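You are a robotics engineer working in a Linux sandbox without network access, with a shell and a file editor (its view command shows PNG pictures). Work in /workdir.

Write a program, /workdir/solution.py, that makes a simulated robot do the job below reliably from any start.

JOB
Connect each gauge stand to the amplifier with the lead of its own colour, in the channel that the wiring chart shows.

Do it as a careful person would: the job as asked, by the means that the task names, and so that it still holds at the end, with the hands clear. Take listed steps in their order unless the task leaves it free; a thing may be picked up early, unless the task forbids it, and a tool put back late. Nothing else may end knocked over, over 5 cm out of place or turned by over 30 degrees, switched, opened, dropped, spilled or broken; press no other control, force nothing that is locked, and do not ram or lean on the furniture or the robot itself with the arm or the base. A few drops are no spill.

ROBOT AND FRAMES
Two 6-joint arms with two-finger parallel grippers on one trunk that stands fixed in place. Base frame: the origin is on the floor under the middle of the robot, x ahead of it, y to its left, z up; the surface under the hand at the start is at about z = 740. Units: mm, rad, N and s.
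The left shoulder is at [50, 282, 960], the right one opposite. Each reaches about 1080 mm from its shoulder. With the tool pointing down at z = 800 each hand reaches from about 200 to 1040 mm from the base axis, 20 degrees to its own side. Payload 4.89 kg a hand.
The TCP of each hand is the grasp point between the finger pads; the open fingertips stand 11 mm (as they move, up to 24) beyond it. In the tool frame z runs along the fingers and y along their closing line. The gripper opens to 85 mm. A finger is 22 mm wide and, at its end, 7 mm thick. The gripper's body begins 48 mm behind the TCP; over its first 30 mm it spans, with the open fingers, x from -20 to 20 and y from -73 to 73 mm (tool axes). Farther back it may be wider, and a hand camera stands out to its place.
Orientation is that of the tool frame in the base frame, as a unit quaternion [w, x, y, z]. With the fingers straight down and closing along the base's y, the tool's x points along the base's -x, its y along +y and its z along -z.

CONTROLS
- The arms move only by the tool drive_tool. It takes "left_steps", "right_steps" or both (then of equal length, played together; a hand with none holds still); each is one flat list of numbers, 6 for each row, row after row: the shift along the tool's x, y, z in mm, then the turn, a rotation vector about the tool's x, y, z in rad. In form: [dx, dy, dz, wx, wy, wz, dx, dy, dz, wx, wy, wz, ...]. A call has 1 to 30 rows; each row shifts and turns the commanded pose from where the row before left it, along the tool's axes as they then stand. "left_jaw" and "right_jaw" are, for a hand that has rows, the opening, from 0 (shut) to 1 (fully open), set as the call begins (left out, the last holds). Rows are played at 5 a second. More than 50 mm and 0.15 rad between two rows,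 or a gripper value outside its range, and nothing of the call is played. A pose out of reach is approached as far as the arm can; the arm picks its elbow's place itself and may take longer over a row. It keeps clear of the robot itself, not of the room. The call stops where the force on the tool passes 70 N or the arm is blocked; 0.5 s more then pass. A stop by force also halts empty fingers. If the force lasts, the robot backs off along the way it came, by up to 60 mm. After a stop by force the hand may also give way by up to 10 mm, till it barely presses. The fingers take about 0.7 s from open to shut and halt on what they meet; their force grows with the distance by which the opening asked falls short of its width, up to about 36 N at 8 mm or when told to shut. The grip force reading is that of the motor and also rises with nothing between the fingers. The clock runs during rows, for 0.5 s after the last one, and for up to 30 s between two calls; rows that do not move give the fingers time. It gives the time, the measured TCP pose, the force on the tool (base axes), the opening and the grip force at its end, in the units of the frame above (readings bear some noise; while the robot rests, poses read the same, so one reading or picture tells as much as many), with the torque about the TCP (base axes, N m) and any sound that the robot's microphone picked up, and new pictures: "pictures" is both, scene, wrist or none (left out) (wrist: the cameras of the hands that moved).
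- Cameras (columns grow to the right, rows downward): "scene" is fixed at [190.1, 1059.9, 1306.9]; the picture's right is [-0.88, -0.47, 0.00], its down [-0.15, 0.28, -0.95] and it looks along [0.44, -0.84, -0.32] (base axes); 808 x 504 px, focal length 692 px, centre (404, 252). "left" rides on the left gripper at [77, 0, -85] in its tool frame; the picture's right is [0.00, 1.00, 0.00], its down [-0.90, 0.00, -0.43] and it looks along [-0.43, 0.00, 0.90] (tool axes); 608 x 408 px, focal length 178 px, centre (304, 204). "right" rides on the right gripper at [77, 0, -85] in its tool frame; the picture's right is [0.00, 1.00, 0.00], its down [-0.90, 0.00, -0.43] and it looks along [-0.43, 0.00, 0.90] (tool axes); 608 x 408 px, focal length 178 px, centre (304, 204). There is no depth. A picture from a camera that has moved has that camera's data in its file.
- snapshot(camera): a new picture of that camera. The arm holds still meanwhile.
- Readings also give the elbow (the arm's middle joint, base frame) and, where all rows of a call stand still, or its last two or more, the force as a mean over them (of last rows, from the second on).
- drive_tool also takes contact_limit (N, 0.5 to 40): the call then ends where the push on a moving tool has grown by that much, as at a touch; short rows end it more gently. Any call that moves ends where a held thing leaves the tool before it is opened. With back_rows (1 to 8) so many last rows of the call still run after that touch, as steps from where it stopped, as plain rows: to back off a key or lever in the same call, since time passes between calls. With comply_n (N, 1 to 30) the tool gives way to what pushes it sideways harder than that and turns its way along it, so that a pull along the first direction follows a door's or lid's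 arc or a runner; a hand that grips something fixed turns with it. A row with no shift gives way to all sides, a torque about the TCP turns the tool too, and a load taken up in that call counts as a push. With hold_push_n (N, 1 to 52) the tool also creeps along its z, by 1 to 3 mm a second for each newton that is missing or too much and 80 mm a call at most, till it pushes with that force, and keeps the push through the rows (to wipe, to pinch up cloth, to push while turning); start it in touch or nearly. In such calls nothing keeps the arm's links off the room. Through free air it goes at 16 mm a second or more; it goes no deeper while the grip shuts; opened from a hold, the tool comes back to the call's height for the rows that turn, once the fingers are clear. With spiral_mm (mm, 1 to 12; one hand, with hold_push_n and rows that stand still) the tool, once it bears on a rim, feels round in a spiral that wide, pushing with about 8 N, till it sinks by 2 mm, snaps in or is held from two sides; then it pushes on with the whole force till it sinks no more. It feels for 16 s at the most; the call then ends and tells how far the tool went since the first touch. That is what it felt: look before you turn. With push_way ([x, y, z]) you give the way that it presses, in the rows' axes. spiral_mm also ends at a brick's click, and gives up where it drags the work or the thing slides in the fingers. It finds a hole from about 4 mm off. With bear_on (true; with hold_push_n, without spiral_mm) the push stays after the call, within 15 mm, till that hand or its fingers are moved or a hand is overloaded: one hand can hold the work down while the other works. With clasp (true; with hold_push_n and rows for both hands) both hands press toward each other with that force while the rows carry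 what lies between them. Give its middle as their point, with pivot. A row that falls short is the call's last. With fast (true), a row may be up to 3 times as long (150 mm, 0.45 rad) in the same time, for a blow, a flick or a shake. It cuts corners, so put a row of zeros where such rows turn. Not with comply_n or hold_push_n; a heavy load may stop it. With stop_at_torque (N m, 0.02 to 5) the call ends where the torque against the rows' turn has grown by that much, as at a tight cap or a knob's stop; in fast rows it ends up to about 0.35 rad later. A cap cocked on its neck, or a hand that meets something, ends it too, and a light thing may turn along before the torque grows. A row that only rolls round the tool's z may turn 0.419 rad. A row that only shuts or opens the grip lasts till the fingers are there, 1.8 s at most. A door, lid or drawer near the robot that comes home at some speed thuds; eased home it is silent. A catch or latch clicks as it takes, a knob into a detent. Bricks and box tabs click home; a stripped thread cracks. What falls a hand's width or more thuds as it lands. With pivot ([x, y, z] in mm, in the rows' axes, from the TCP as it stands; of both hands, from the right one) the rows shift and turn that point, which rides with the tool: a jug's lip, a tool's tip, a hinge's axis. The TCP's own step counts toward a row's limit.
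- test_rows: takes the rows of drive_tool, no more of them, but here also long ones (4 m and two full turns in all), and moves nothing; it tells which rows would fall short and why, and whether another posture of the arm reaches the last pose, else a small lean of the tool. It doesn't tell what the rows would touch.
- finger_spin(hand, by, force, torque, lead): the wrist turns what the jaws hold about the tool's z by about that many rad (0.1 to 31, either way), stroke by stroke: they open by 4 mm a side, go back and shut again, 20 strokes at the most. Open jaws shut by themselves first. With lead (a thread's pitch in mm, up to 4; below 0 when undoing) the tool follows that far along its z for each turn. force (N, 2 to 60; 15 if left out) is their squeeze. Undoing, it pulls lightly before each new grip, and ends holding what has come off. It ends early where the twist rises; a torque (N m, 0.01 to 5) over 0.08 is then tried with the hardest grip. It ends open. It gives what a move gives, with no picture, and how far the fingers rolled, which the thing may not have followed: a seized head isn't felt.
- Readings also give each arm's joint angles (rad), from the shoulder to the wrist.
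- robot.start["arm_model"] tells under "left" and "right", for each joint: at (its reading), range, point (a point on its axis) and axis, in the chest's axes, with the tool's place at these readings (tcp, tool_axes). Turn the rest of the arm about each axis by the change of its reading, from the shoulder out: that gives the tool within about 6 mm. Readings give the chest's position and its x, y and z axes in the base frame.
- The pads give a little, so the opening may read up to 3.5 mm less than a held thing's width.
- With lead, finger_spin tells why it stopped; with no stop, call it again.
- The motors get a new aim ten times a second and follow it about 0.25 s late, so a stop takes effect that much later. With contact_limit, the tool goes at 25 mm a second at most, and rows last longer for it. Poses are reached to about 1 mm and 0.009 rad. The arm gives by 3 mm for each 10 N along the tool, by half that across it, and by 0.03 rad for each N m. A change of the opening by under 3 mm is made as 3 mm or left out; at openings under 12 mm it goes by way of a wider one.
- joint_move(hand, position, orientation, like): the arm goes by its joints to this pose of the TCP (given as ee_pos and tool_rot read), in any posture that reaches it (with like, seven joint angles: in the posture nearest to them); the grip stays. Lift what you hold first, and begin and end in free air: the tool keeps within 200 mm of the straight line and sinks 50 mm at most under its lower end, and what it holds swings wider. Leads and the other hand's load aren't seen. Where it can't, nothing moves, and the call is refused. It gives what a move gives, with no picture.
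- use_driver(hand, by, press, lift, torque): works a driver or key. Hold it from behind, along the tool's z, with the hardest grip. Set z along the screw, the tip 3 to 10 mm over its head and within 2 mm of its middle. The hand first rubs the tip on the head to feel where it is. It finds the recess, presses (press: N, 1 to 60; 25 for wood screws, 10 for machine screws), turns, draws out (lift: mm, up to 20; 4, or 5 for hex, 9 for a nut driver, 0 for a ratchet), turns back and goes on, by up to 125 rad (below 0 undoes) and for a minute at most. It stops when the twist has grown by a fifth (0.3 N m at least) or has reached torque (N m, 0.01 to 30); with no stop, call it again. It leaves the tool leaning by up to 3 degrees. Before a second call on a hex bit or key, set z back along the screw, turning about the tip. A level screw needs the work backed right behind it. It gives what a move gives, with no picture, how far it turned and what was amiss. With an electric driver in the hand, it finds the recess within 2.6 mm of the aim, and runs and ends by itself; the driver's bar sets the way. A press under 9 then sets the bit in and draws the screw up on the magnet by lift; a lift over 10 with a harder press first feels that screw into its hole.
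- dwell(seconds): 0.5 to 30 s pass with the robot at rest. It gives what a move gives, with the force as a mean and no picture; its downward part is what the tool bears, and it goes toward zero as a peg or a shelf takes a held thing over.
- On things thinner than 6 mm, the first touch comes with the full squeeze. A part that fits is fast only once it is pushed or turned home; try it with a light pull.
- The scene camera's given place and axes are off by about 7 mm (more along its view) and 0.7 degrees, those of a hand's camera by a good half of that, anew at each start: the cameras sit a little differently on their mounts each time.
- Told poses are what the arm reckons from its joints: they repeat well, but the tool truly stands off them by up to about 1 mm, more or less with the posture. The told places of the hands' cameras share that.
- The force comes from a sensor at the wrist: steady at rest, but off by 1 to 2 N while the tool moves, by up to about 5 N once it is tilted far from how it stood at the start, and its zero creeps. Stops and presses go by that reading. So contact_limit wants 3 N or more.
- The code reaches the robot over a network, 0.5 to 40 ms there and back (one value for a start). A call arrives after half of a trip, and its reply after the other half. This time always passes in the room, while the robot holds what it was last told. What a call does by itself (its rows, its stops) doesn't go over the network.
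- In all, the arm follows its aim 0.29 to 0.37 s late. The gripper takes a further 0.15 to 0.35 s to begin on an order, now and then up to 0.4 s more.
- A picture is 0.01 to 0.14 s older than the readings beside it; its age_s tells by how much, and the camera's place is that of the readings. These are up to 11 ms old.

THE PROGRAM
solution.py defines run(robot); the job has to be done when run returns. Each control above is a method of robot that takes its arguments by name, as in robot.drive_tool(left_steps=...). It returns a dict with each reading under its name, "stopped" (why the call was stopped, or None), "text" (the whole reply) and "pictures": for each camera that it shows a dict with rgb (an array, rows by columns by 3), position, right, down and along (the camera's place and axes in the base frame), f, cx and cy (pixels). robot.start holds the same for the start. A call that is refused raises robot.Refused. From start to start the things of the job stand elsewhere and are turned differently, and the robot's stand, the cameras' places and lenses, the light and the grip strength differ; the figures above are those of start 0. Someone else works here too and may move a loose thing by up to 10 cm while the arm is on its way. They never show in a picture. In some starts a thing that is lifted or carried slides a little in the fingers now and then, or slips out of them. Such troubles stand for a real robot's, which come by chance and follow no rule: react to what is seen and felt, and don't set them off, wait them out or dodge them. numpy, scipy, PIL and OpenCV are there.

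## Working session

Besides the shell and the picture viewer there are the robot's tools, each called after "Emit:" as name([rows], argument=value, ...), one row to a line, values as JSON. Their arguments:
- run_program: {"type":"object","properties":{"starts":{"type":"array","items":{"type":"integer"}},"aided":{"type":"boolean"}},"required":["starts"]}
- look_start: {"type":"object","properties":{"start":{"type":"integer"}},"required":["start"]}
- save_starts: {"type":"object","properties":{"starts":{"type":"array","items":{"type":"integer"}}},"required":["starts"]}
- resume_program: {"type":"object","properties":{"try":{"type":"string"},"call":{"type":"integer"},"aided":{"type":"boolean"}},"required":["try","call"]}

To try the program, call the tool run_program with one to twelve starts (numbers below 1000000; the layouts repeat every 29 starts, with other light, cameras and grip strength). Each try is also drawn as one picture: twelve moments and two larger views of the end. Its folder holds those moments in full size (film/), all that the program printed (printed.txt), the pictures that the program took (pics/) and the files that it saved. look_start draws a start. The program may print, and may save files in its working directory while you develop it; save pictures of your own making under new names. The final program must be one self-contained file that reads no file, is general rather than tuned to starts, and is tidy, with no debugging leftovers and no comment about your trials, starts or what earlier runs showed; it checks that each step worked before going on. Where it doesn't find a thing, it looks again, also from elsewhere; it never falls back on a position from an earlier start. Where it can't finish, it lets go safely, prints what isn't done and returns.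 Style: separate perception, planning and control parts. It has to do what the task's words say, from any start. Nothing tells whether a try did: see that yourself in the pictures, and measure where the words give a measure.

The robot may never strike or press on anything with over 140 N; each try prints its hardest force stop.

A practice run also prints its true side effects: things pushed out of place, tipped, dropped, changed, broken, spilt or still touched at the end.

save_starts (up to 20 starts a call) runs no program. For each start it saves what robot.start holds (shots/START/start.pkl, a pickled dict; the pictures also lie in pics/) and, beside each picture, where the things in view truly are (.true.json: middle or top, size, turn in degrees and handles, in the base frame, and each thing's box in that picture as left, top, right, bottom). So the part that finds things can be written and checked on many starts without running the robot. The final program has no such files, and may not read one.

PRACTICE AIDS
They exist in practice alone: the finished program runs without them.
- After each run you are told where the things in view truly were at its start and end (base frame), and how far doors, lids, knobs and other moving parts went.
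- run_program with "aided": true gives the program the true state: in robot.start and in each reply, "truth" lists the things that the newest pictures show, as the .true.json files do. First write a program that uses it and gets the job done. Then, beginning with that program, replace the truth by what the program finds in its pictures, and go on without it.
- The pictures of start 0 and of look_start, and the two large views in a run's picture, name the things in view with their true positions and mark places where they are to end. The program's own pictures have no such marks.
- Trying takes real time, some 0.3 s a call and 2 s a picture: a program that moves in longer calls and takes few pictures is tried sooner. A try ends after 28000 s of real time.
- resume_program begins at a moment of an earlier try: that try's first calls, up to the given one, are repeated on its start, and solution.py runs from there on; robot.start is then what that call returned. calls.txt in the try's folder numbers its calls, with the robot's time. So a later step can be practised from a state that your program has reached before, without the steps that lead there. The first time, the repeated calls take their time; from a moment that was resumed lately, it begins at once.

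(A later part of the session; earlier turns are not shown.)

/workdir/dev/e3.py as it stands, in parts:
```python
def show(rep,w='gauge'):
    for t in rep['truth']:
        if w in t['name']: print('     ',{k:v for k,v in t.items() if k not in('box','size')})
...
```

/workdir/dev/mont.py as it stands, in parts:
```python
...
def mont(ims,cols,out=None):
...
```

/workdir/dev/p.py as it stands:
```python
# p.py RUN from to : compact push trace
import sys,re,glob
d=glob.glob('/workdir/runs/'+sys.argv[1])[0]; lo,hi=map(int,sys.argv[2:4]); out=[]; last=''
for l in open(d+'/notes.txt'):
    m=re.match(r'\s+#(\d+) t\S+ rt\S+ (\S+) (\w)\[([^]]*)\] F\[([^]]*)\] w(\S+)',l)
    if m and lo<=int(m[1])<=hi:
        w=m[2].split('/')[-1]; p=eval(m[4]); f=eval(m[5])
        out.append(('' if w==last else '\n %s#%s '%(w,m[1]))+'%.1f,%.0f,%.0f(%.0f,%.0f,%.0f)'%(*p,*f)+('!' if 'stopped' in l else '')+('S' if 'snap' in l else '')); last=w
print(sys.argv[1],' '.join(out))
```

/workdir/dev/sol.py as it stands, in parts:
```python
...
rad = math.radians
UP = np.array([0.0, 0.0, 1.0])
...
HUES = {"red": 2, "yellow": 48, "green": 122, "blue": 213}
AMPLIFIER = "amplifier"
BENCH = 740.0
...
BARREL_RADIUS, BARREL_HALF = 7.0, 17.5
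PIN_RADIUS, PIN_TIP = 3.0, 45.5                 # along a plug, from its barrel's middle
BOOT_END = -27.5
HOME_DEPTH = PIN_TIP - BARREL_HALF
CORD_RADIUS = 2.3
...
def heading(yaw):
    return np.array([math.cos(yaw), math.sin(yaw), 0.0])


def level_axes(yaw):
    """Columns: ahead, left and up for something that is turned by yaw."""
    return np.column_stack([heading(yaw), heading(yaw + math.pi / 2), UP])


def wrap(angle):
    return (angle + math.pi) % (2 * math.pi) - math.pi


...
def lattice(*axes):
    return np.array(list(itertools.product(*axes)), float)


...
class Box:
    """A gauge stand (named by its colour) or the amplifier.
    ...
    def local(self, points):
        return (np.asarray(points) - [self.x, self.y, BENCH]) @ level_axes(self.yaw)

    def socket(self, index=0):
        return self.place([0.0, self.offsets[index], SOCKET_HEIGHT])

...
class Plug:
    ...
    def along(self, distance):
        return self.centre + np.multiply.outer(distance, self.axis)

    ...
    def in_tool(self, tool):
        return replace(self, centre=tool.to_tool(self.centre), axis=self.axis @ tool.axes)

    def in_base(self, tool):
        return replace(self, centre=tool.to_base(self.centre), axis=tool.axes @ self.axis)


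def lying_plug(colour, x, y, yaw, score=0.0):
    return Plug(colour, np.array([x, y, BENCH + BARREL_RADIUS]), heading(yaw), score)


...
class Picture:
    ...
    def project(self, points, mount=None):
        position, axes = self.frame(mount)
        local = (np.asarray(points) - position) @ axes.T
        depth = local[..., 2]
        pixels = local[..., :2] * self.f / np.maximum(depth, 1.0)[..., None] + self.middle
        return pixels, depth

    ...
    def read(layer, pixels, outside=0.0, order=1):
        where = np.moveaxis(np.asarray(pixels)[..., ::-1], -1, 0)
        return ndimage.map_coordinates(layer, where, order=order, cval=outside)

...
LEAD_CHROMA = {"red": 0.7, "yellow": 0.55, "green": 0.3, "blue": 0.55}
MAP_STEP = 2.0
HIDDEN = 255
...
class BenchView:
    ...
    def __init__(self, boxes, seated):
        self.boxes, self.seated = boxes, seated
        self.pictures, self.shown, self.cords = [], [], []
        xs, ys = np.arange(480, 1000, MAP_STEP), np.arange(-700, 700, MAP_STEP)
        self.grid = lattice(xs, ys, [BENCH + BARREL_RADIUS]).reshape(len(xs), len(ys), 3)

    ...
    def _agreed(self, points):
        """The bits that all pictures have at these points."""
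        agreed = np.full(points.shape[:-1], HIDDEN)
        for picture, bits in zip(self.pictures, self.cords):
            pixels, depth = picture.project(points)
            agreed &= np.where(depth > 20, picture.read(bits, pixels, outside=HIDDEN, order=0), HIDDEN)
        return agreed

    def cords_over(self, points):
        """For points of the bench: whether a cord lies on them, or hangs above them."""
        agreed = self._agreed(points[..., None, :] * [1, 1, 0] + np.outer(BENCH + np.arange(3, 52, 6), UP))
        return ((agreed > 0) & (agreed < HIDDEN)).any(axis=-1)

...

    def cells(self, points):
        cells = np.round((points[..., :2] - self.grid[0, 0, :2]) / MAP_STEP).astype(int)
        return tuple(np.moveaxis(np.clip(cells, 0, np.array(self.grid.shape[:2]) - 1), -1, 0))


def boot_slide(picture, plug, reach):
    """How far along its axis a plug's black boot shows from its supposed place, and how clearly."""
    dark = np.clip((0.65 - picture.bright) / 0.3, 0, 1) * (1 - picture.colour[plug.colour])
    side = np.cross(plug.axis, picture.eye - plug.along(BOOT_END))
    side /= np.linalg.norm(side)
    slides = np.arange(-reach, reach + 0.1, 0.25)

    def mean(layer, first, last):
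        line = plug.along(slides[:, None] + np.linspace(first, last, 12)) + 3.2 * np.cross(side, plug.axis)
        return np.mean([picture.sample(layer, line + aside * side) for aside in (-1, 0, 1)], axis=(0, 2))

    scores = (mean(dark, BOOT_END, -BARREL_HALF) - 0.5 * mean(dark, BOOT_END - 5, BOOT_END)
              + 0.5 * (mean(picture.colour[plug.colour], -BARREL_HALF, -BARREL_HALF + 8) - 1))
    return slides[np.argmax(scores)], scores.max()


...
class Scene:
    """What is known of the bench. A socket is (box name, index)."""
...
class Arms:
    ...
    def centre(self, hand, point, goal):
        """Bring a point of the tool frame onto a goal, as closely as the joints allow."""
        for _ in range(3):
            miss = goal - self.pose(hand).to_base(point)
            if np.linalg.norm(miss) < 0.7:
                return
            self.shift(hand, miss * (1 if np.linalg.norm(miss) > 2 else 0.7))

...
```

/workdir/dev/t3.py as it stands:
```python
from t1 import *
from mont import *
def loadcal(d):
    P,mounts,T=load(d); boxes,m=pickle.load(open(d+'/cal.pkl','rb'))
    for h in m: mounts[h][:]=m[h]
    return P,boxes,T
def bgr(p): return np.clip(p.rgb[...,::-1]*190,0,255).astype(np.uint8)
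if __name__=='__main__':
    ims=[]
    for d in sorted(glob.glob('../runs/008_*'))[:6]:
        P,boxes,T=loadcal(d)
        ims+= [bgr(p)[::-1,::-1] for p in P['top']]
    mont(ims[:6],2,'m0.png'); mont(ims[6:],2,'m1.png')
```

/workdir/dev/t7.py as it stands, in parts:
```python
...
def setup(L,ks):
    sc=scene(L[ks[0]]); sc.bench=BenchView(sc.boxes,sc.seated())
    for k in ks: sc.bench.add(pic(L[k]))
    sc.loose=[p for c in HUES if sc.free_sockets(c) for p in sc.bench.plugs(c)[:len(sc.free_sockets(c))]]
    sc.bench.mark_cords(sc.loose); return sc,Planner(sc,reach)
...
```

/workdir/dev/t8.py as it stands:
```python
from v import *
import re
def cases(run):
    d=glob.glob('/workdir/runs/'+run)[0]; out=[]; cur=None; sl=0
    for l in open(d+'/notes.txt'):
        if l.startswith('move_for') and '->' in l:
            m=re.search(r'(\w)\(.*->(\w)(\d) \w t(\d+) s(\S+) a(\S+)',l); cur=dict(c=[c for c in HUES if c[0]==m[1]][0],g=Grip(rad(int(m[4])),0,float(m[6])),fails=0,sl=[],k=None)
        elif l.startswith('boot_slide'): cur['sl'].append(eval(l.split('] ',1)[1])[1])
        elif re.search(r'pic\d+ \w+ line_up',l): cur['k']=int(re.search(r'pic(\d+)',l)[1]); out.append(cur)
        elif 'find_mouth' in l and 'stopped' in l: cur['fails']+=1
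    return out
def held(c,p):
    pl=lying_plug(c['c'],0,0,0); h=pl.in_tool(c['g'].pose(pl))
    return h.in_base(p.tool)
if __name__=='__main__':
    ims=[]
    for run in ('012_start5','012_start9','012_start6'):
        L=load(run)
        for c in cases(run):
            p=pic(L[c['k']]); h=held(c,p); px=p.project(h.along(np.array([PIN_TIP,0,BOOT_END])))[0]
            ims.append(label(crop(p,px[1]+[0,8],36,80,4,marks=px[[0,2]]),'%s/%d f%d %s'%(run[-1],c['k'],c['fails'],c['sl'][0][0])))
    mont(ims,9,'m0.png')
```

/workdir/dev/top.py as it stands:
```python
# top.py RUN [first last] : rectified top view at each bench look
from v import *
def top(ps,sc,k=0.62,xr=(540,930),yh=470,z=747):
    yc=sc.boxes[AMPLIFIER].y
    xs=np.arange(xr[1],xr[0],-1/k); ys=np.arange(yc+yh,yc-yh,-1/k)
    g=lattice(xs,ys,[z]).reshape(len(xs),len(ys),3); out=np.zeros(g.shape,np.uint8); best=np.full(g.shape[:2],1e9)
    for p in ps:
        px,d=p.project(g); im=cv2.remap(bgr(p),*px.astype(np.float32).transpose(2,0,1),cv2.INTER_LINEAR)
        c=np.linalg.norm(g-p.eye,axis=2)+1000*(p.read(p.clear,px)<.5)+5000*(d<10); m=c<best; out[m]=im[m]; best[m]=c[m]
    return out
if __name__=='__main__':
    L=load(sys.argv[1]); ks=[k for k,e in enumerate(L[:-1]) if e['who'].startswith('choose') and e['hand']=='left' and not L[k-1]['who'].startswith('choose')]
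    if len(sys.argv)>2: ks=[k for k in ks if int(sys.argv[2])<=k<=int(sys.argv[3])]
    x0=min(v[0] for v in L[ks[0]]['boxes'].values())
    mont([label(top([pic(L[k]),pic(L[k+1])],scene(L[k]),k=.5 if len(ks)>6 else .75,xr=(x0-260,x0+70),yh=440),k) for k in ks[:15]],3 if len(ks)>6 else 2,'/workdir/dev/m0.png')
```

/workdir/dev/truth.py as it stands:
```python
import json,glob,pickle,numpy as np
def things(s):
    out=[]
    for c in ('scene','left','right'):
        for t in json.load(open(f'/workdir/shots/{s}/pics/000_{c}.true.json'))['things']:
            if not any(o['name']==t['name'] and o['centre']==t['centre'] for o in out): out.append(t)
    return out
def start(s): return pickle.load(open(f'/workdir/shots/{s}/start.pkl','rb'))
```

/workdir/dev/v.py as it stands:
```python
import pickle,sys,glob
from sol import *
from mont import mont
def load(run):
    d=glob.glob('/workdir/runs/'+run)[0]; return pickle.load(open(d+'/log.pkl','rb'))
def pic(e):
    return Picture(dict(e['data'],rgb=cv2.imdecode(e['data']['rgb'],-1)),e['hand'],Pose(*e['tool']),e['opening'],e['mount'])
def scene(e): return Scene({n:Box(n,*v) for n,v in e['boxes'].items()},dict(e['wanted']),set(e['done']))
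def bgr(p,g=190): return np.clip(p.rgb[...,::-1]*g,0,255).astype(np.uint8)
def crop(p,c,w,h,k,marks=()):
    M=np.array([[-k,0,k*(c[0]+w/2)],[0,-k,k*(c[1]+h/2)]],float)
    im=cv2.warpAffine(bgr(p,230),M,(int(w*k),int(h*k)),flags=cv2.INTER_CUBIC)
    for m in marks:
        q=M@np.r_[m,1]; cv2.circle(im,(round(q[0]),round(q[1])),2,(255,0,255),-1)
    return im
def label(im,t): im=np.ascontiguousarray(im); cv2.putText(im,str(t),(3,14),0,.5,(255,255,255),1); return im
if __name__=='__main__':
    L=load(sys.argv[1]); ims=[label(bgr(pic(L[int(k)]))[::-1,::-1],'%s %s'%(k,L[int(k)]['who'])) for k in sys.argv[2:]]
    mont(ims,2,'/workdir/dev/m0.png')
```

```bash
cd /workdir/dev; cat > t10.py <<'EOF'
from t8 import *
def arc(plug,along,radius):
    """Points on the upper part of a circle round the plug's axis, and their outward directions."""
    a=np.radians(np.arange(-60,61,10.0)); across=heading(plug.yaw+math.pi/2); top=np.cross(plug.axis,across)
    return plug.along(along)+radius*(np.outer(np.sin(a),across)+np.outer(np.cos(a),top))
def arc_shift(picture,layer,points,sign):
    px=picture.project(points)[0]; t=np.gradient(px,axis=0); n=t[:,::-1]*[1,-1]; n/=np.linalg.norm(n,axis=1,keepdims=True)
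    n*=np.sign(n[:,1].sum())
    sh=lattice(np.arange(-3,3.1,.2),np.arange(-8,8.1,.2))
    P=px+sh[:,None]
    s=sign*(picture.read(layer,P-1.2*n)-picture.read(layer,P+1.2*n)).mean(axis=1)
    s=ndimage.gaussian_filter(s.reshape(31,-1),2).ravel()
    return sh[np.argmax(s)],s.max()
def truth_of(e,h):
    T=[t for t in e['truth'] if t['name']==h.colour+' plug'] if isinstance(e['truth'],list) else [t for t in e['truth']['things'] if t['name']==h.colour+' plug']
    return min(T,key=lambda t:np.linalg.norm(np.array(t['centre'])-h.centre))
if __name__=='__main__':
  for d in sorted(glob.glob('/workdir/runs/012_*')):
    run=d[14:]; L=load(run)
    for c in cases(run):
        e=L[c['k']]; p=pic(e); h=held(c,p)
        if np.linalg.norm(scene(e).boxes[AMPLIFIER].local(h.centre)[1])>100: continue
        paint=p.chroma[h.colour]/LEAD_CHROMA[h.colour]
        f,fs=arc_shift(p,paint,arc(h,BARREL_HALF-.5,7),1); b,bs=arc_shift(p,paint,arc(h,-BARREL_HALF,4.5),-1)
        t=truth_of(e,h); d_=(np.array(t['centre'])-h.along(9.0))@level_axes(h.yaw)
        print(run[9:],c['k'],h.colour[0],'f%d'%c['fails'],'t%.0f a%.0f'%(np.degrees(c['g'].tilt),c['g'].along),f.round(1),'%.2f'%fs,b.round(1),'%.2f'%bs,'dL %.1f'%(f[1]-b[1]),'| tilt',t['tilt'],t['foot_top_z'],d_.round(1))
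EOF
python3 t10.py
```

```text
1 21 b f0 t20 a0 [ 0.  -0.4] 0.72 [0. 0.] 0.31 dL -0.4 | tilt 90 [774.0, 789.0] [ 0.8 -0.8 -0.4]
1 26 g f0 t20 a0 [ 0.4 -0.6] 0.55 [ 0.  -1.2] 0.30 dL 0.6 | tilt 90 [774.0, 790.0] [-0.9 -0.6  0.9]
1 36 y f0 t20 a0 [ 0.8 -1.2] 0.88 [ 1.4 -2.4] 0.59 dL 1.2 | tilt 90 [771.0, 791.0] [-1.2  0.3  0.1]
1 65 r f0 t20 a-6 [ 1. -4.] 0.67 [ 0.4 -5.2] 0.24 dL 1.2 | tilt 90 [772.0, 791.0] [-0.7 -0.2 -2.8]
10 16 g f0 t20 a0 [0.2 0.4] 0.59 [ 0.2 -0.6] 0.26 dL 1.0 | tilt 90 [774.0, 789.0] [0.1 0.8 0.3]
10 21 b f0 t20 a0 [ 0.2 -0.2] 0.75 [ 0.2 -0.4] 0.26 dL 0.2 | tilt 91 [772.0, 789.0] [ 1.2  0.2 -0.5]
10 34 r f0 t20 a0 [ 0.2 -3.8] 0.46 [ 0.2 -5.8] 0.32 dL 2.0 | tilt 90 [771.0, 790.0] [-3.7  0.7 -0.2]
10 44 y f0 t20 a0 [-0.2 -0.8] 1.05 [ 0. -2.] 0.67 dL 1.2 | tilt 90 [774.0, 789.0] [0.1 0.1 0. ]
16 21 g f0 t20 a0 [-0.2  0. ] 0.65 [-0.4 -0.6] 0.25 dL 0.6 | tilt 90 [773.0, 788.0] [0.5 0.4 0.7]
16 44 b f1 t20 a0 [-0.2 -3.4] 0.51 [-0.4  0. ] 0.37 dL -3.4 | tilt 83 [767.0, 795.0] [-3.5 -0.2  0.5]
16 71 r f0 t20 a0 [-0.4 -1.8] 0.57 [-0.2 -3. ] 0.24 dL 1.2 | tilt 90 [772.0, 791.0] [-0.9 -0.1 -0.8]
16 85 y f0 t20 a0 [-1.  -0.6] 0.74 [ 0.2 -1. ] 0.46 dL 0.4 | tilt 90 [773.0, 788.0] [-0.3 -0.2  0.9]
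3 21 b f0 t20 a0 [ 0.  -0.8] 0.61 [ 0.2 -0.8] 0.32 dL 0.0 | tilt 90 [774.0, 788.0] [-0.6  0.7  0.1]
3 26 g f0 t20 a0 [ 0. -3.] 0.68 [ 0.4 -3.2] 0.30 dL 0.2 | tilt 90 [773.0, 789.0] [-1.4 -0.1 -1.1]
3 34 y f0 t20 a0 [-0.4 -4.6] 0.86 [-0.4 -6.8] 0.68 dL 2.2 | tilt 91 [769.0, 785.0] [-1.1  0.2 -2.7]
3 39 y f2 t20 a0 [ 0.4 -1.6] 0.76 [0.4 1.2] 0.69 dL -2.8 | tilt 84 [770.0, 791.0] [-2.   0.8  1.3]
3 54 r f0 t20 a0 [ 0.  -2.2] 0.55 [-0.4 -3.6] 0.34 dL 1.4 | tilt 90 [773.0, 788.0] [-3.  -0.1  0.2]
5 21 b f0 t28 a0 [ 0.2 -1.2] 0.75 [-0.2 -2.2] 0.26 dL 1.0 | tilt 90 [772.0, 789.0] [ 0.5  0.1 -0. ]
5 31 g f3 t20 a0 [0.  3.8] 0.54 [-0.2  0.6] 0.31 dL 3.2 | tilt 93 [774.0, 792.0] [0.  0.3 3.3]
5 36 y f0 t20 a0 [-0.2  0. ] 1.04 [-0.2 -1.2] 0.54 dL 1.2 | tilt 90 [773.0, 787.0] [0.2 0.3 0.7]
5 46 r f0 t20 a0 [ 0.2 -0.8] 0.61 [-0.2 -2. ] 0.27 dL 1.2 | tilt 90 [773.0, 788.0] [ 0.1 -0.6 -0.5]
6 21 b f0 t20 a0 [-0.4 -1.8] 0.58 [-0.6 -3. ] 0.26 dL 1.2 | tilt 90 [773.0, 789.0] [-0.5 -0.6 -0.2]
6 44 g f0 t20 a0 [-0.8 -1.8] 0.43 [-0.8 -2. ] 0.26 dL 0.2 | tilt 88 [769.0, 792.0] [-2.2 -0.6  1. ]
6 49 y f0 t20 a0 [ 0.2 -0.4] 1.03 [ 0.4 -1.2] 0.78 dL 0.8 | tilt 90 [774.0, 788.0] [ 0.8 -0.6  0.5]
6 72 r f0 t20 a0 [ 0.2 -2.4] 0.49 [ 0.  -2.6] 0.35 dL 0.2 | tilt 88 [771.0, 790.0] [-3.5 -0.   0.9]
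7 21 g f0 t20 a0 [ 0.6 -1.2] 0.63 [ 0.4 -2.8] 0.31 dL 1.6 | tilt 90 [774.0, 788.0] [-1.7 -0.3 -0.3]
7 31 b f0 t20 a0 [ 0.2 -1.4] 0.74 [ 0.6 -2.2] 0.32 dL 0.8 | tilt 90 [774.0, 788.0] [-0.3  0.3 -0.3]
7 39 y f0 t20 a0 [ 0.8 -1.4] 0.93 [ 1.2 -3. ] 0.66 dL 1.6 | tilt 90 [774.0, 788.0] [-1.5  0.3  0.2]
9 21 b f0 t20 a0 [ 0.4 -2.6] 0.70 [ 0.6 -5. ] 0.38 dL 2.4 | tilt 93 [770.0, 791.0] [ 0.5  0.4 -1.2]
9 36 g f0 t20 a0 [ 0.8 -1. ] 0.57 [ 0.6 -1.2] 0.37 dL 0.2 | tilt 90 [772.0, 788.0] [ 0.6  0.6 -0.7]
9 56 r f0 t20 a-6 [0.8 0.2] 0.75 [0.6 3.4] 0.21 dL -3.2 | tilt 90 [772.0, 789.0] [ 0.8  0.5 -0. ]
```

```bash
cd /workdir/dev; for a in "012_start1 280 303" "012_start1 203 224" "012_start6 100 121" "012_start9 58 90" "012_start16 84 105" "012_start16 212 232"; do python3 p.py $a | grep -v "^ go\|^ carry\|^ release"; done; cat > t11.py <<'EOF'
from t10 import *
for run,ks in (('012_start1',(50,70)),('012_start6',(29,80)),('012_start9',(21,41)),('012_start16',(26,53))):
    L=load(run)
    for c in cases(run):
        if c['k'] in ks:
            e=L[c['k']]; p=pic(e); h=held(c,p); t=truth_of(e,h); print(run,c['k'],t['tilt'],((np.array(t['centre'])-h.along(9.0))@level_axes(h.yaw)).round(1))
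EOF
python3 t11.py
```

```text
012_start1 
 find_mouth#282 768.3,266,805(-1,-2,0) 765.8,265,806(-0,-1,0) 780.9,265,806(-2,-3,0) 
 push#285 787.0,266,806(-7,-4,2) 790.1,266,806(-16,-3,3) 796.8,266,806(-19,-3,2) 798.1,266,806(-23,-4,3) 798.6,266,805(-27,-2,3) 799.3,266,805(-30,-2,2) 800.4,266,805(-31,-2,3) 801.1,266,805(-32,-2,4) 802.1,266,804(-34,-4,2) 803.2,266,804(-35,-3,3) 804.7,266,804(-35,-3,2) 806.5,266,804(-35,-3,2) 808.3,266,804(-36,-2,3) 809.0,266,804(-36,-2,3) 810.5,266,804(-37,-4,3) 816.4,266,803(-22,-3,-1) 816.1,266,803(-1,-5,-4) 
012_start1 
 pick#203 749.1,-191,767(-2,-2,-1) 
 find_mouth#207 759.8,-200,805(-2,-1,-2) 760.3,-200,805(-2,-2,-2) 773.8,-203,804(-3,-2,-1) 
 push#210 774.9,-203,805(-22,0,2) 775.9,-203,806(-40,3,4) 780.6,-204,806(-40,3,5) 784.9,-204,806(-40,5,5) 788.8,-205,807(-41,6,6) 797.1,-207,807(-28,3,7) 798.6,-208,807(-27,4,7) 799.7,-208,808(-27,4,8) 801.3,-208,808(-27,2,7) 802.8,-208,808(-27,4,7) 803.9,-208,809(-28,4,10) 805.5,-208,810(-28,4,12) 805.4,-211,805(-2,-2,-2) 
012_start6 
 pick#100 712.1,-471,767(-0,0,-0) 
 find_mouth#104 823.1,-383,805(0,1,-0) 835.5,-384,805(-0,0,-0)! 
 push#106 836.1,-384,806(-22,2,5) 838.2,-384,806(-39,3,6) 842.7,-385,806(-38,3,7) 853.9,-385,806(-17,2,4) 854.1,-386,806(-24,4,5) 860.3,-386,804(-8,3,-2) 860.4,-386,804(-11,2,-2) 860.4,-386,804(-16,2,-2) 864.3,-387,803(-11,3,-4) 865.6,-387,803(-11,2,-3) 866.6,-387,803(-12,2,-2) 866.9,-387,803(-15,2,-2) 867.4,-388,803(-17,1,-3) 867.3,-388,803(-4,2,-4) 
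012_start9 
 find_mouth#58 797.7,-25,806(-0,0,-0) 798.4,-24,806(-0,0,0) 811.8,-24,806(-2,-1,-0) 
 push#61 816.0,-23,806(-9,-2,0) 819.0,-23,806(-9,-2,1) 820.7,-23,806(-13,-3,1) 821.3,-23,807(-17,-5,2) 821.1,-23,806(-6,-2,0) 
 brace#67 939.4,54,850(1,-0,1) 939.3,54,848(0,0,1) 939.4,55,838(0,-0,2)! 939.2,55,838(-7,2,31) 
 push#71 821.6,-23,807(-17,-3,2) 826.6,-23,806(-23,-5,2) 830.9,-23,805(-24,-6,1) 831.9,-23,805(-26,-6,1) 835.8,-23,805(-19,-4,-1) 837.1,-23,805(-19,-5,-0) 838.6,-23,805(-21,-5,-0) 838.6,-23,805(-25,-6,0) 839.1,-23,805(-27,-7,1) 839.5,-24,805(-30,-9,1) 840.4,-24,805(-33,-10,2) 842.2,-24,805(-33,-12,2) 843.4,-25,805(-35,-13,2) 842.7,-25,805(7,-4,-4) 
 push_home#85 940.1,53,888(1,0,1) 939.7,54,898(1,0,1) 
012_start16 
 find_mouth#86 817.1,203,806(-0,-1,-1) 816.1,202,807(-1,-1,-0) 815.7,202,808(-0,-1,-1) 815.8,202,806(0,-0,-0) 831.0,205,806(-3,-1,-1) 
 push#91 837.2,206,806(-5,-1,-0) 840.1,207,806(-17,-3,2) 845.3,207,805(-20,-4,0) 850.8,208,806(-15,-2,-1) 852.2,209,806(-15,-2,-1) 853.5,209,806(-16,-2,-0) 854.4,209,806(-16,-2,-0) 854.6,209,806(-21,-2,1) 854.7,209,806(-24,-3,2) 856.4,209,806(-25,-2,2) 858.1,210,806(-24,-2,0) 860.5,210,806(-22,-2,2) 860.2,210,806(-2,-2,-2) 
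012_start16 
 find_mouth#215 846.0,367,804(-0,-1,-1) 860.7,365,804(-0,-1,-1) 
 push#217 863.7,364,806(-12,2,2) 869.8,363,806(-18,1,4) 878.8,362,803(-9,1,-3) 880.4,362,803(-11,-0,-3) 881.4,362,803(-10,-0,-3) 881.8,361,803(-14,-0,-2) 881.9,361,803(-17,2,-2) 881.9,361,803(-22,2,-1) 883.7,361,803(-21,3,-1) 883.8,361,803(-27,3,-1) 887.9,360,803(-16,2,-1) 889.5,360,803(-16,2,-2) 891.1,360,803(-16,1,-2) 891.1,360,802(-0,-0,-6) 
012_start1 50 82 [-2.6 -0.5  1.4]
012_start1 70 90 [-0.5  0.3 -0.6]
012_start6 29 82 [-3.3 -1.5  1.1]
012_start6 80 99 [-3.4 -0.   5.2]
012_start9 21 93 [ 0.5  0.4 -1.2]
012_start9 41 92 [-0.5  0.3  0.9]
012_start16 26 90 [-0.9  0.5 -2. ]
012_start16 53 81 [-6.1 -0.1  2.4]
```

```bash
cd /workdir/dev; cat > t12.py <<'EOF'
from t7 import *
def tscene(s):
    T=truth.things(s); sc=Scene()
    for t in T:
        if t['name']=='amplifier' or t['name']=='gauge stand': print(t) if s<0 else None
    return T
if __name__=='__main__':
    for t in truth.things(3):
        if 'plug' not in t['name'] and 'lead' not in t['name']: print(t)
EOF
python3 t12.py | cut -c1-330; ls *.py *.json *.pkl 2>/dev/null | tr '\n' ' '; sed -n 1,40p t6.py
```

```text
{'name': 'gauge stand', 'centre': [887.0, -364.0, 834.0], 'size': [80.0, 110.0, 189.0], 'yaw': -124.0, 'tilt': 0, 'foot_top_z': [740.0, 929.0], 'box': [415, 215, 461, 302]}
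{'name': 'gauge stand', 'centre': [898.0, -227.0, 834.0], 'size': [80.0, 110.0, 189.0], 'yaw': -99.0, 'tilt': 0, 'foot_top_z': [740.0, 929.0], 'box': [364, 220, 422, 313]}
ba0.py debug.py e1.py e2.py e3.py e4.py e5.py kin.py mont.py n.py o1.py o2.py p.py s.py sol.py t1.py t10.py t11.py t12.py t2.py t3.py t4.py t5.py t6.py t7.py t8.py t9.py top.py truth.py v.py xlib.py from t3 import *
import truth
st=truth.start(0)
reach={h:Reach(st['arm_model'][h],st['chest position'],st['chest axes']) for h in SIDES}
def desc(m): return '%s(%.0f,%.0f,%.0f)->%s %s t%.0f s%.0f a%.0f o%d%s'%(m.plug.colour[0],*m.plug.centre[:2],np.degrees(m.plug.yaw),m.socket[0][0]+str(m.socket[1]+1),m.hand[0].upper(),np.degrees(m.grip.tilt),np.degrees(m.grip.skew),m.grip.along,m.grip.opening,'' if m.spot is None else ' RELAY(%.0f,%.0f,%.0f)'%(*m.spot.centre[:2],np.degrees(m.spot.yaw)))
for d in sorted(glob.glob('../runs/008_*')):
    P,boxes,T=loadcal(d); t0=time.time()
    st=pickle.load(open(d+'/log.pkl','rb'))[0][1]
    reach={h:Reach(st['arm_model'][h],st['chest position'],st['chest axes']) for h in SIDES}
    sc=Scene(boxes); sc.bench=BenchMap(P['top'],boxes,[])
    for c,k in dict(red=1,blue=3,yellow=0,green=2).items():
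        sc.wanted[(c,0)]=c; sc.wanted[(AMPLIFIER,k)]=c; sc.loose+=sc.bench.plugs(c,0.55)[:2]
    pl=Planner(sc,reach); print(d,{n[0]:(round(b.x),round(b.y),round(np.degrees(b.yaw))) for n,b in boxes.items()})
    while sc.loose:
        t0=time.time(); m=pl.next_move()
        if m is None: print('   stuck',[(p.colour,p.centre.round()) for p in sc.loose]); break
        print('   ',desc(m),'%.1fs'%(time.time()-t0))
        sc.loose=[p for p in sc.loose if p is not m.plug]
        k=np.linalg.norm(np.cross(sc.bench.points-m.plug.centre,m.plug.axis),axis=2)<12; k&=np.linalg.norm(sc.bench.points-m.plug.along(-60),axis=2)<110; sc.bench.cords[k]=0; sc.bench.bare[k]=1
        if m.spot: sc.loose.append(m.spot)
        else: sc.done.add(m.socket)
```

```bash
cd /workdir/dev; cat > t12.py <<'EOF'
from t7 import *
def tscene(s):
    T=truth.things(s); sc=Scene(); leads={}
    st=sorted([t for t in T if t['name']=='gauge stand'],key=lambda t:-t['centre'][1])
    am=[t for t in T if 'ampl' in t['name']]
    if len(st)!=4 or not am: return None,[t['name'] for t in T]
    for n,t in zip(('red','blue',AMPLIFIER,'yellow','green'),st[:2]+am[:1]+st[2:]):
        yaw=wrap(2*rad(t['yaw']+90))/2 if n!=AMPLIFIER else wrap(4*rad(t['yaw']))/4
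        c=np.array(t['centre'])-55*heading(yaw); sc.boxes[n]=Box(n,c[0],c[1],yaw)
    for c,k in dict(red=1,blue=3,yellow=0,green=2).items():
        sc.wanted[c,0]=c; sc.wanted[AMPLIFIER,k]=c
        l=[t for t in T if t['name']==c+' lead']; P=[t for t in T if t['name']==c+' plug']
        if not l or len(P)!=2: return None,c
        leads[c]=np.array(l[0]['corners'])
        for t in P:
            yaw=rad(t['yaw']+90); ce=np.array(t['centre'],float)
            if heading(yaw)@(ce-l[0]['centre'])<0: yaw+=math.pi
            ce-=9*heading(yaw); sc.loose.append(lying_plug(c,ce[0],ce[1],wrap(yaw)))
    return sc,leads
if __name__=='__main__':
    import collections
    for s in range(29):
        T=truth.things(s); print(s,len(T),collections.Counter(t['name'].split()[-1] for t in T).most_common(),end='; ')
EOF
python3 t12.py | tr -d "'(),[]" 
```

```text
0 16 plug 8 lead 4 stand 4; 1 16 plug 8 lead 4 stand 4; 2 15 plug 8 lead 4 stand 2 amplifier 1; 3 14 plug 8 lead 4 stand 2; 4 15 plug 8 lead 4 stand 3; 5 16 plug 8 lead 4 stand 3 amplifier 1; 6 13 plug 8 lead 4 stand 1; 7 15 plug 8 lead 4 stand 3; 8 16 plug 8 lead 4 stand 4; 9 16 plug 8 lead 4 stand 4; 10 15 plug 8 lead 4 stand 3; 11 12 plug 8 lead 4; 12 16 plug 8 lead 4 stand 4; 13 15 plug 8 lead 4 stand 3; 14 14 plug 8 lead 4 stand 2; 15 16 plug 8 lead 4 stand 3 amplifier 1; 16 15 plug 8 lead 4 stand 2 amplifier 1; 17 15 plug 8 lead 4 stand 3; 18 14 plug 8 lead 4 stand 2; 19 12 plug 8 lead 4; 20 16 plug 8 lead 4 stand 4; 21 12 plug 8 lead 4; 22 12 plug 8 lead 4; 23 15 plug 8 lead 4 stand 3; 24 16 plug 8 lead 4 stand 4; 25 15 plug 8 lead 4 stand 3; 26 16 plug 8 lead 4 stand 4; 27 16 plug 8 lead 4 stand 4; 28 15 plug 8 lead 4 stand 2 amplifier 1; 
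```

```bash
cd /workdir/dev; cp -r parts parts_v12; python3 - <<'EOF'
s=open('parts/p4_plugs.py').read()
i=s.index('def boot_slide')
s=s[:i]+'''def upper_arc(plug, along, radius):
    """Points on the upper part of a circle round a plug's axis."""
    angles = rad(10) * np.arange(-6, 7)
    across = heading(plug.yaw + math.pi / 2)
    return plug.along(along) + radius * (np.outer(np.sin(angles), across)
                                         + np.outer(np.cos(angles), np.cross(plug.axis, across)))


def barrel_ends(plug):
    """The two arcs between which the barrel's paint shows from behind: its front rim and its black boot."""
    return upper_arc(plug, BARREL_HALF, BARREL_RADIUS), upper_arc(plug, -BARREL_HALF, BOOT_RADIUS)


def find_arc(picture, colour, arc, paint_side):
    """The middle pixel of the paint's edge that has an arc's shape, and how clear that edge is."""
    pixels, _ = picture.project(arc)
    inward = np.gradient(pixels, axis=0)[:, ::-1] * [1, -1]
    inward *= paint_side * np.sign(inward[:, 1].sum()) / np.linalg.norm(inward, axis=1, keepdims=True)
    across, down = np.arange(-3, 3.1, 0.2), np.arange(-12, 12.1, 0.2)
    shifts = lattice(across, down)

    def step(layer, width):
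        inner, outer = (picture.read(layer, pixels + shifts[:, None] + way * width * inward) for way in (1, -1))
        return ndimage.gaussian_filter((inner - outer).mean(axis=1).reshape(len(across), -1), 2).ravel()

    clearness = step(picture.colour[colour], 3.0)
    best = np.argmax(step(picture.chroma[colour], 1.2) * np.clip(clearness / clearness.max() / 0.6, 0, 1))
    return pixels.mean(axis=0) + shifts[best], clearness[best]


def see_held(picture, held, lying):
    """How a plug sits in the fingers (tool frame), starting from a guess; None if it does not show.

    While it is lying its height is known. Once it is lifted it rather sinks than slides.
    """
    guess = held.in_base(picture.tool)
    seen = [find_arc(picture, held.colour, arc, side) for arc, side in zip(barrel_ends(guess), (-1, 1))]
    if min(clearness for _, clearness in seen) < 0.2:
        return None
    spread = np.array([5, 0.7, 0.4, 0.12, 0.02] if lying else [1.2, 0.7, 2, 0.06, 0.02])

    def moved(x):
        pitch = math.asin(guess.axis[2]) + x[3]
        rise = BARREL_HALF * abs(math.sin(pitch)) if lying else 0
        return replace(guess, centre=guess.centre + level_axes(guess.yaw) @ x[:3] + rise * UP,
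                       axis=math.cos(pitch) * heading(guess.yaw + x[4]) + math.sin(pitch) * UP)

    def residuals(x):
        misses = [picture.project(arc)[0].mean(axis=0) - pixel for arc, (pixel, _) in zip(barrel_ends(moved(x)), seen)]
        return np.r_[np.ravel(misses) / 0.35, x / spread]

    fits = [optimize.least_squares(residuals, spread * [0, 0, 0, way, 0], x_scale=spread) for way in (-0.3, 0.3)]
    return moved(min(fits, key=lambda fit: fit.cost).x).in_tool(picture.tool)
'''
open('parts/p4_plugs.py','w').write(s)
s=open('parts/p0_head.py').read()
s=s.replace("BOOT_END = -27.5\n","BOOT_RADIUS, BOOT_END = 4.0, -27.5\n")
open('parts/p0_head.py','w').write(s)
EOF
cat parts/p*.py > sol.py; cat > t13.py <<'EOF'
from t10 import *
E=[]
for d in sorted(glob.glob('/workdir/runs/012_*')):
    run=d[14:]; L=load(run)
    for c in cases(run):
        e=L[c['k']]; p=pic(e); h=held(c,p); amp=np.linalg.norm(scene(e).boxes[AMPLIFIER].local(h.centre)[1])<100
        p0=pic(L[c['k']-1]); h0=h.in_tool(p.tool); h0.centre=h0.centre
        # nominal at pick: on the bench
        b=h0.in_base(p0.tool); b.centre[2]=747; h0=b.in_tool(p0.tool)
        h1=see_held(p0,h0,True); t0=truth_of(L[c['k']-1],b)
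        def err(hh,pp,t):
            if hh is None: return 'None'
            b=hh.in_base(pp.tool); d_=(np.array(t['centre'])-b.along(9.0))@level_axes(b.yaw); pit=np.degrees(math.asin(b.axis[2]))
            E.append((pp is p0,pit-(t['tilt']-90),*d_)); return 'pitch %.1f/%d d%s'%(pit,t['tilt']-90,d_.round(1))
        s=err(h1,p0,t0)
        if amp and h1 is not None: s+=' | '+err(see_held(p,h1,False),p,truth_of(e,h))
        if 'None' in s or np.abs(np.array(E[-2:])[:,1:]).max()>2: print(run[9:],c['k'],h.colour[0],'f%d'%c['fails'],'t%.0f a%.0f'%(np.degrees(c['g'].tilt),c['g'].along),s)
E=np.array(E)
for k in (1,0): m=E[:,0]==k; print(k,m.sum(),np.median(E[m,1:],0).round(2),(1.48*np.median(abs(E[m,1:]-np.median(E[m,1:],0)),0)).round(2),E[m,1:].std(0).round(2))
EOF
python3 t13.py
```

```text
1 21 b f0 t20 a0 pitch -1.6/0 d[ 3.2 -0.3 -0.2] | pitch -2.3/0 d[ 2.3 -0.8 -1. ]
1 36 y f0 t20 a0 pitch -1.0/0 d[ 2.1  0.  -0.1] | pitch -1.4/0 d[ 1.6 -0.4 -0.3]
1 45 y f0 t20 a0 None
1 50 y f0 t28 a0 pitch -8.2/-8 d[ 2.1 -0.3 -0.1]
10 16 g f0 t20 a0 pitch -2.0/0 d[ 2.6 -0.5 -0.3] | pitch -0.9/0 d[ 2.   0.6 -0.7]
10 21 b f0 t20 a0 pitch -2.1/0 d[ 2.2 -0.1 -0.3] | pitch -1.3/1 d[ 2.9 -0.1 -1.2]
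10 29 b f2 t20 a0 pitch -5.4/-5 d[1.6 0.2 0.3]
10 34 r f0 t20 a0 pitch -1.3/0 d[ 2.7  0.2 -0.1] | pitch -1.5/0 d[ 2.2  0.6 -0.2]
10 39 r f0 t20 a0 pitch -2.0/0 d[ 2.3  0.3 -0.2]
10 44 y f0 t20 a0 pitch -1.2/0 d[ 2.  -0.2 -0.2] | pitch -0.6/0 d[1.2 0.3 0.3]
16 16 g f0 t35 a0 pitch -0.9/0 d[ 2.8  1.  -0.1]
16 21 g f0 t20 a0 pitch -2.0/0 d[ 3.2  0.4 -0.3] | pitch -1.8/0 d[ 2.5  0.7 -0.2]
16 26 b f0 t28 a0 pitch -0.4/0 d[ 0.6  0.9 -0. ]
16 53 r f0 t20 a0 pitch -14.1/-9 d[0.5 0.1 0. ]
16 85 y f0 t20 a0 None
3 16 b f0 t20 a0 pitch -1.8/0 d[ 2.3 -0.1 -0.2]
3 21 b f0 t20 a0 pitch -1.5/0 d[ 1.9 -0.1 -0.2] | pitch -2.8/0 d[ 1.9  0.5 -0.4]
3 26 g f0 t20 a0 pitch -1.0/0 d[ 1.5  0.  -0.1] | pitch -2.1/0 d[ 1.7 -0.1 -0. ]
3 34 y f0 t20 a0 pitch -0.2/0 d[1.4 0.3 0. ] | pitch -0.1/1 d[ 2.2  0.5 -0.5]
5 16 b f0 t20 a0 pitch -0.8/0 d[ 2.2  0.  -0.1]
5 21 b f0 t28 a0 pitch -0.7/0 d[ 2.1  0.7 -0.1] | pitch -0.6/0 d[ 2.2 -0.1  0.5]
5 26 g f1 t20 a0 pitch -1.6/0 d[ 1.2  0.3 -0.2]
5 36 y f0 t20 a0 pitch -0.8/0 d[ 2.5  0.  -0.1] | pitch -0.8/0 d[2.  0.5 0. ]
5 41 y f2 t20 a0 pitch -1.1/0 d[ 2.2 -0.1 -0.1]
5 46 r f0 t20 a0 pitch -1.9/0 d[ 2.9  0.1 -0.3] | pitch -0.9/0 d[ 2.6 -0.5 -0.9]
5 54 r f0 t20 a0 pitch -1.1/0 d[ 1.5  0.1 -0.1]
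6 16 b f0 t13 a0 pitch -2.5/0 d[ 2.6 -0.1 -0.3]
6 21 b f0 t20 a0 pitch -1.3/0 d[ 3.3  1.  -0.1] | pitch -1.0/0 d[ 2.9 -0.3 -0.2]
6 29 g f1 t20 a0 pitch -8.6/-8 d[ 3.2  0.4 -0.2]
6 44 g f0 t20 a0 pitch -4.0/-2 d[ 2.1 -0.4 -0.5] | pitch -3.3/-2 d[ 3.2 -0.1 -0.2]
6 49 y f0 t20 a0 pitch -1.3/0 d[ 2.8 -0.6 -0.2] | pitch -1.2/0 d[ 2.5 -0.9  0.2]
6 63 y f5 t20 a0 pitch -1.2/0 d[ 3.2 -0.3 -0.1]
6 72 r f0 t20 a0 pitch -3.8/-2 d[ 2.7  0.1 -0.5] | pitch -3.5/-2 d[ 1.9 -0.2 -0. ]
6 85 r f0 t20 a0 pitch -1.6/0 d[ 2.2 -0.4 -0.2]
7 16 g f0 t28 a-6 pitch -0.7/0 d[ 2.4  0.4 -0.1]
7 26 b f0 t28 a0 pitch -1.2/0 d[ 2.4  0.5 -0.1]
7 31 b f0 t20 a0 pitch -1.6/0 d[ 2.9 -0.6 -0.2] | pitch -1.8/0 d[ 2.3  0.1 -0.4]
7 39 y f0 t20 a0 pitch -13.5/0 d[ 1.7 -0.6 -1.9] | pitch -2.0/0 d[ 3.6 -0.2 -1.3]
7 47 y f2 t20 a0 pitch -1.4/0 d[ 2.4 -0.9 -0.2]
9 16 b f0 t20 a0 pitch -1.5/0 d[ 2.6  0.1 -0.2]
9 21 b f0 t20 a0 pitch -1.8/0 d[ 2.7  0.2 -0.2] | pitch 0.1/3 d[ 3.4 -0.  -0.2]
9 36 g f0 t20 a0 pitch -1.5/0 d[ 2.6 -0.8 -0.2] | pitch -1.6/0 d[ 2.   0.  -0.5]
9 46 g f0 t20 a0 pitch -1.2/0 d[ 2.4 -0.2 -0.1]
9 51 r f0 t20 a0 pitch -1.0/0 d[ 1.4 -0.9 -0.1]
9 56 r f0 t20 a-6 pitch -1.1/0 d[ 2.2 -0.5 -0.1] | pitch -4.3/0 d[ 2.4 -0.1 -1.1]
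1 59 [-1.17  2.11  0.02 -0.14] [0.61 0.77 0.44 0.09] [1.74 0.74 0.5  0.33]
0 30 [-1.26  1.98 -0.07 -0.23] [0.73 0.53 0.49 0.35] [0.83 0.64 0.45 0.45]/workdir/dev/sol.py:810: RuntimeWarning: invalid value encountered in divide
  best = np.argmax(step(picture.chroma[colour], 1.2) * np.clip(clearness / clearness.max() / 0.6, 0, 1))
```

```bash
cd /workdir/dev; cat > t14.py <<'EOF'
from t10 import *
ims=[]
for run,k in (('012_start1',45),('012_start16',85),('012_start7',39),('012_start16',53),('012_start9',56),('012_start6',80),('012_start6',29)):
    L=load(run); c=[c for c in cases(run) if c['k']==k][0]
    p=pic(L[k-1]); h=held(c,p); px=p.project(h.centre)[0]
    ims.append(label(crop(p,px,44,80,4),'%s/%d'%(run[-2:],k-1)))
mont(ims,7,'m0.png')
EOF
python3 t14.py
```

```text
(no output)
```

View /workdir/dev/m0.png

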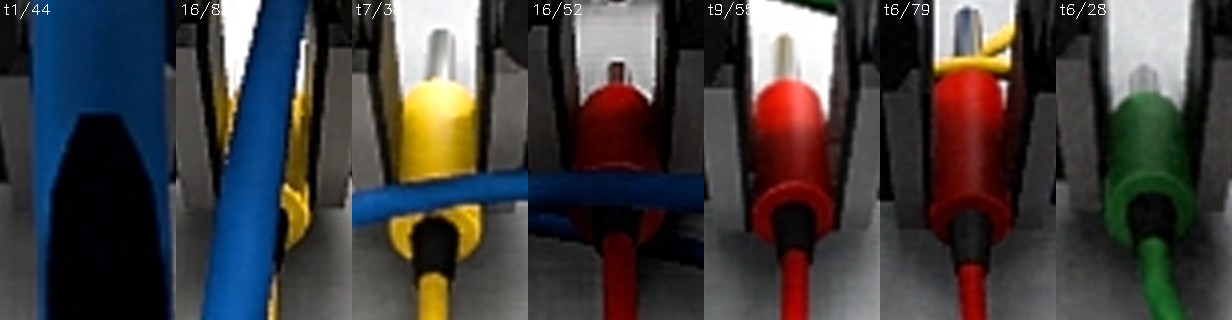

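```bash
cd /workdir/dev; python3 - <<'EOF'
s=open('parts/p4_plugs.py').read()
s=s.replace("""    return upper_arc(plug, BARREL_HALF, BARREL_RADIUS), upper_arc(plug, -BARREL_HALF, BOOT_RADIUS)""",
"""    return upper_arc(plug, BARREL_HALF - 3.2, BARREL_RADIUS), upper_arc(plug, -BARREL_HALF - 2, BOOT_RADIUS)""")
s=s.replace("its front rim and its black boot","its rounded front and its black boot")
s=s.replace("""    best = np.argmax(step(picture.chroma[colour], 1.2) * np.clip(clearness / clearness.max() / 0.6, 0, 1))""",
"""    best = np.argmax(step(picture.chroma[colour], 1.2) * np.clip(clearness / max(0.6 * clearness.max(), 0.1), 0, 1))""")
s=s.replace("""    if min(clearness for _, clearness in seen) < 0.2:
        return None
""","""    line = np.linspace(seen[0][0] + [0, 3], seen[1][0] + [0, 4], 20)
    hidden = sum(picture.read(picture.colour[name], line) for name in HUES if name != held.colour)
    if min(clearness for _, clearness in seen) < 0.2 or (hidden > 0.6).sum() > 1:
        return None
""")
s=s.replace("np.arange(-700, 700, MAP_STEP)","np.arange(-900, 900, MAP_STEP)")
i=s.index("    def cords_over"); j=s.index("    def cells")
s=s[:i]+'''    def cords_over(self, points, but=None):
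        """For points of the bench: whether a cord (but for one colour) lies on them, or hangs above them."""
        agreed = self._agreed(points[..., None, :] * [1, 1, 0] + np.outer(BENCH + np.arange(3, 52, 6), UP))
        others = sum(1 << bit for bit, colour in enumerate(HUES) if colour != but)
        return ((agreed & others > 0) & (agreed < HIDDEN)).any(axis=-1)

    def plain(self, least):
        """A map of the cells where the light grey bench shows."""
        plain = np.zeros(self.grid.shape[:2], bool)
        for picture, shown in zip(self.pictures, self.shown):
            pixels, depth = picture.project(self.grid * [1, 1, 0] + BENCH * UP)
            plain |= (picture.read(picture.pale * shown, pixels) > least) & (depth > 20)
        return plain

    def bare(self):
        """A map of the cells where plain bench shows and no cord is."""
        return self.plain(0.62) & ~self.cords_over(self.grid)

    def edges(self):
        """The x of the bench's front edge, and for each side the y of its end."""
        plain = self.plain(0.55)
        _, middle = self.cells(self.boxes[AMPLIFIER].socket())
        front = np.argmax(plain[:, middle - 150:middle + 150].mean(axis=1) > 0.6)
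        strip = ndimage.uniform_filter1d(plain[front + 5:front + 70].mean(axis=0), 9) > 0.3
        ends = {side: middle + side * np.argmin(np.r_[strip[middle::side][:-1], False]) for side in (1, -1)}
        return self.grid[front, 0, 0], {side: self.grid[0, end, 1] for side, end in ends.items()}

'''+s[j:]
open('parts/p4_plugs.py','w').write(s)
EOF
cat parts/p*.py > sol.py; python3 t13.py | tail -12; cat > t15.py <<'EOF'
from t7 import *
from top import top
ims=[]
for d in sorted(glob.glob('/workdir/runs/01[12]_*')):
    run=d[14:]; L=load(run); k=[k for k,e in enumerate(L) if e['who'].startswith('choose')][0]
    sc,pl=setup(L,[k,k+1]); f,e=sc.bench.edges(); a=sc.boxes[AMPLIFIER]
    print(run,f,round(a.x-f),round(e[1]-a.y),round(e[-1]-a.y))
    ims.append(label(top([pic(L[k]),pic(L[k+1])],sc,k=.42,xr=(f-50,f+330),yh=780),run))
mont(ims,2,'m0.png')
EOF
python3 t15.py
```

```text
16 53 r f0 t20 a0 pitch -13.7/-9 d[-1.2  0.1  0.1]
16 85 y f0 t20 a0 None
16 90 y f0 t20 a0 pitch -0.4/-1 d[-2.3  1.1 -0.1]
3 16 b f0 t20 a0 pitch -0.4/0 d[-1.  -0.  -0.1]
6 80 r f7 t20 a-6 pitch 9.3/9 d[-2.6 -0.6  0.7]
6 85 r f0 t20 a0 pitch -0.1/0 d[-0.9 -0.4  0. ]
7 21 g f0 t20 a0 pitch 0.0/0 d[-1.2  0.9 -0. ] | pitch 0.8/0 d[-2.  -0.6 -0.5]
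7 26 b f0 t28 a0 pitch 0.0/0 d[-0.8  0.5 -0. ]
7 39 y f0 t20 a0 pitch -13.0/0 d[-0.1 -0.5 -1.9] | pitch -0.9/0 d[ 1.7 -0.1 -2. ]
9 56 r f0 t20 a-6 pitch 0.3/0 d[-0.7 -0.5 -0.2] | pitch -3.4/0 d[-0.5 -0.2 -1. ]
1 59 [ 0.09 -0.76  0.01 -0.08] [0.52 0.68 0.44 0.09] [1.85 0.69 0.51 0.29]
0 30 [ 0.09 -0.83 -0.03 -0.29] [0.56 0.52 0.44 0.43] [0.86 0.72 0.46 0.48]
011_start0 620.0 246 697 -709
011_start16 672.0 204 703 -697
012_start1 570.0 209 703 -699
012_start10 572.0 216 704 -698
012_start16 672.0 204 702 -698
012_start3 622.0 250 691 -713
012_start5 572.0 207 702 -702
012_start6 622.0 256 697 -699
012_start7 622.0 218 708 -692
012_start9 620.0 233 701 -703
```

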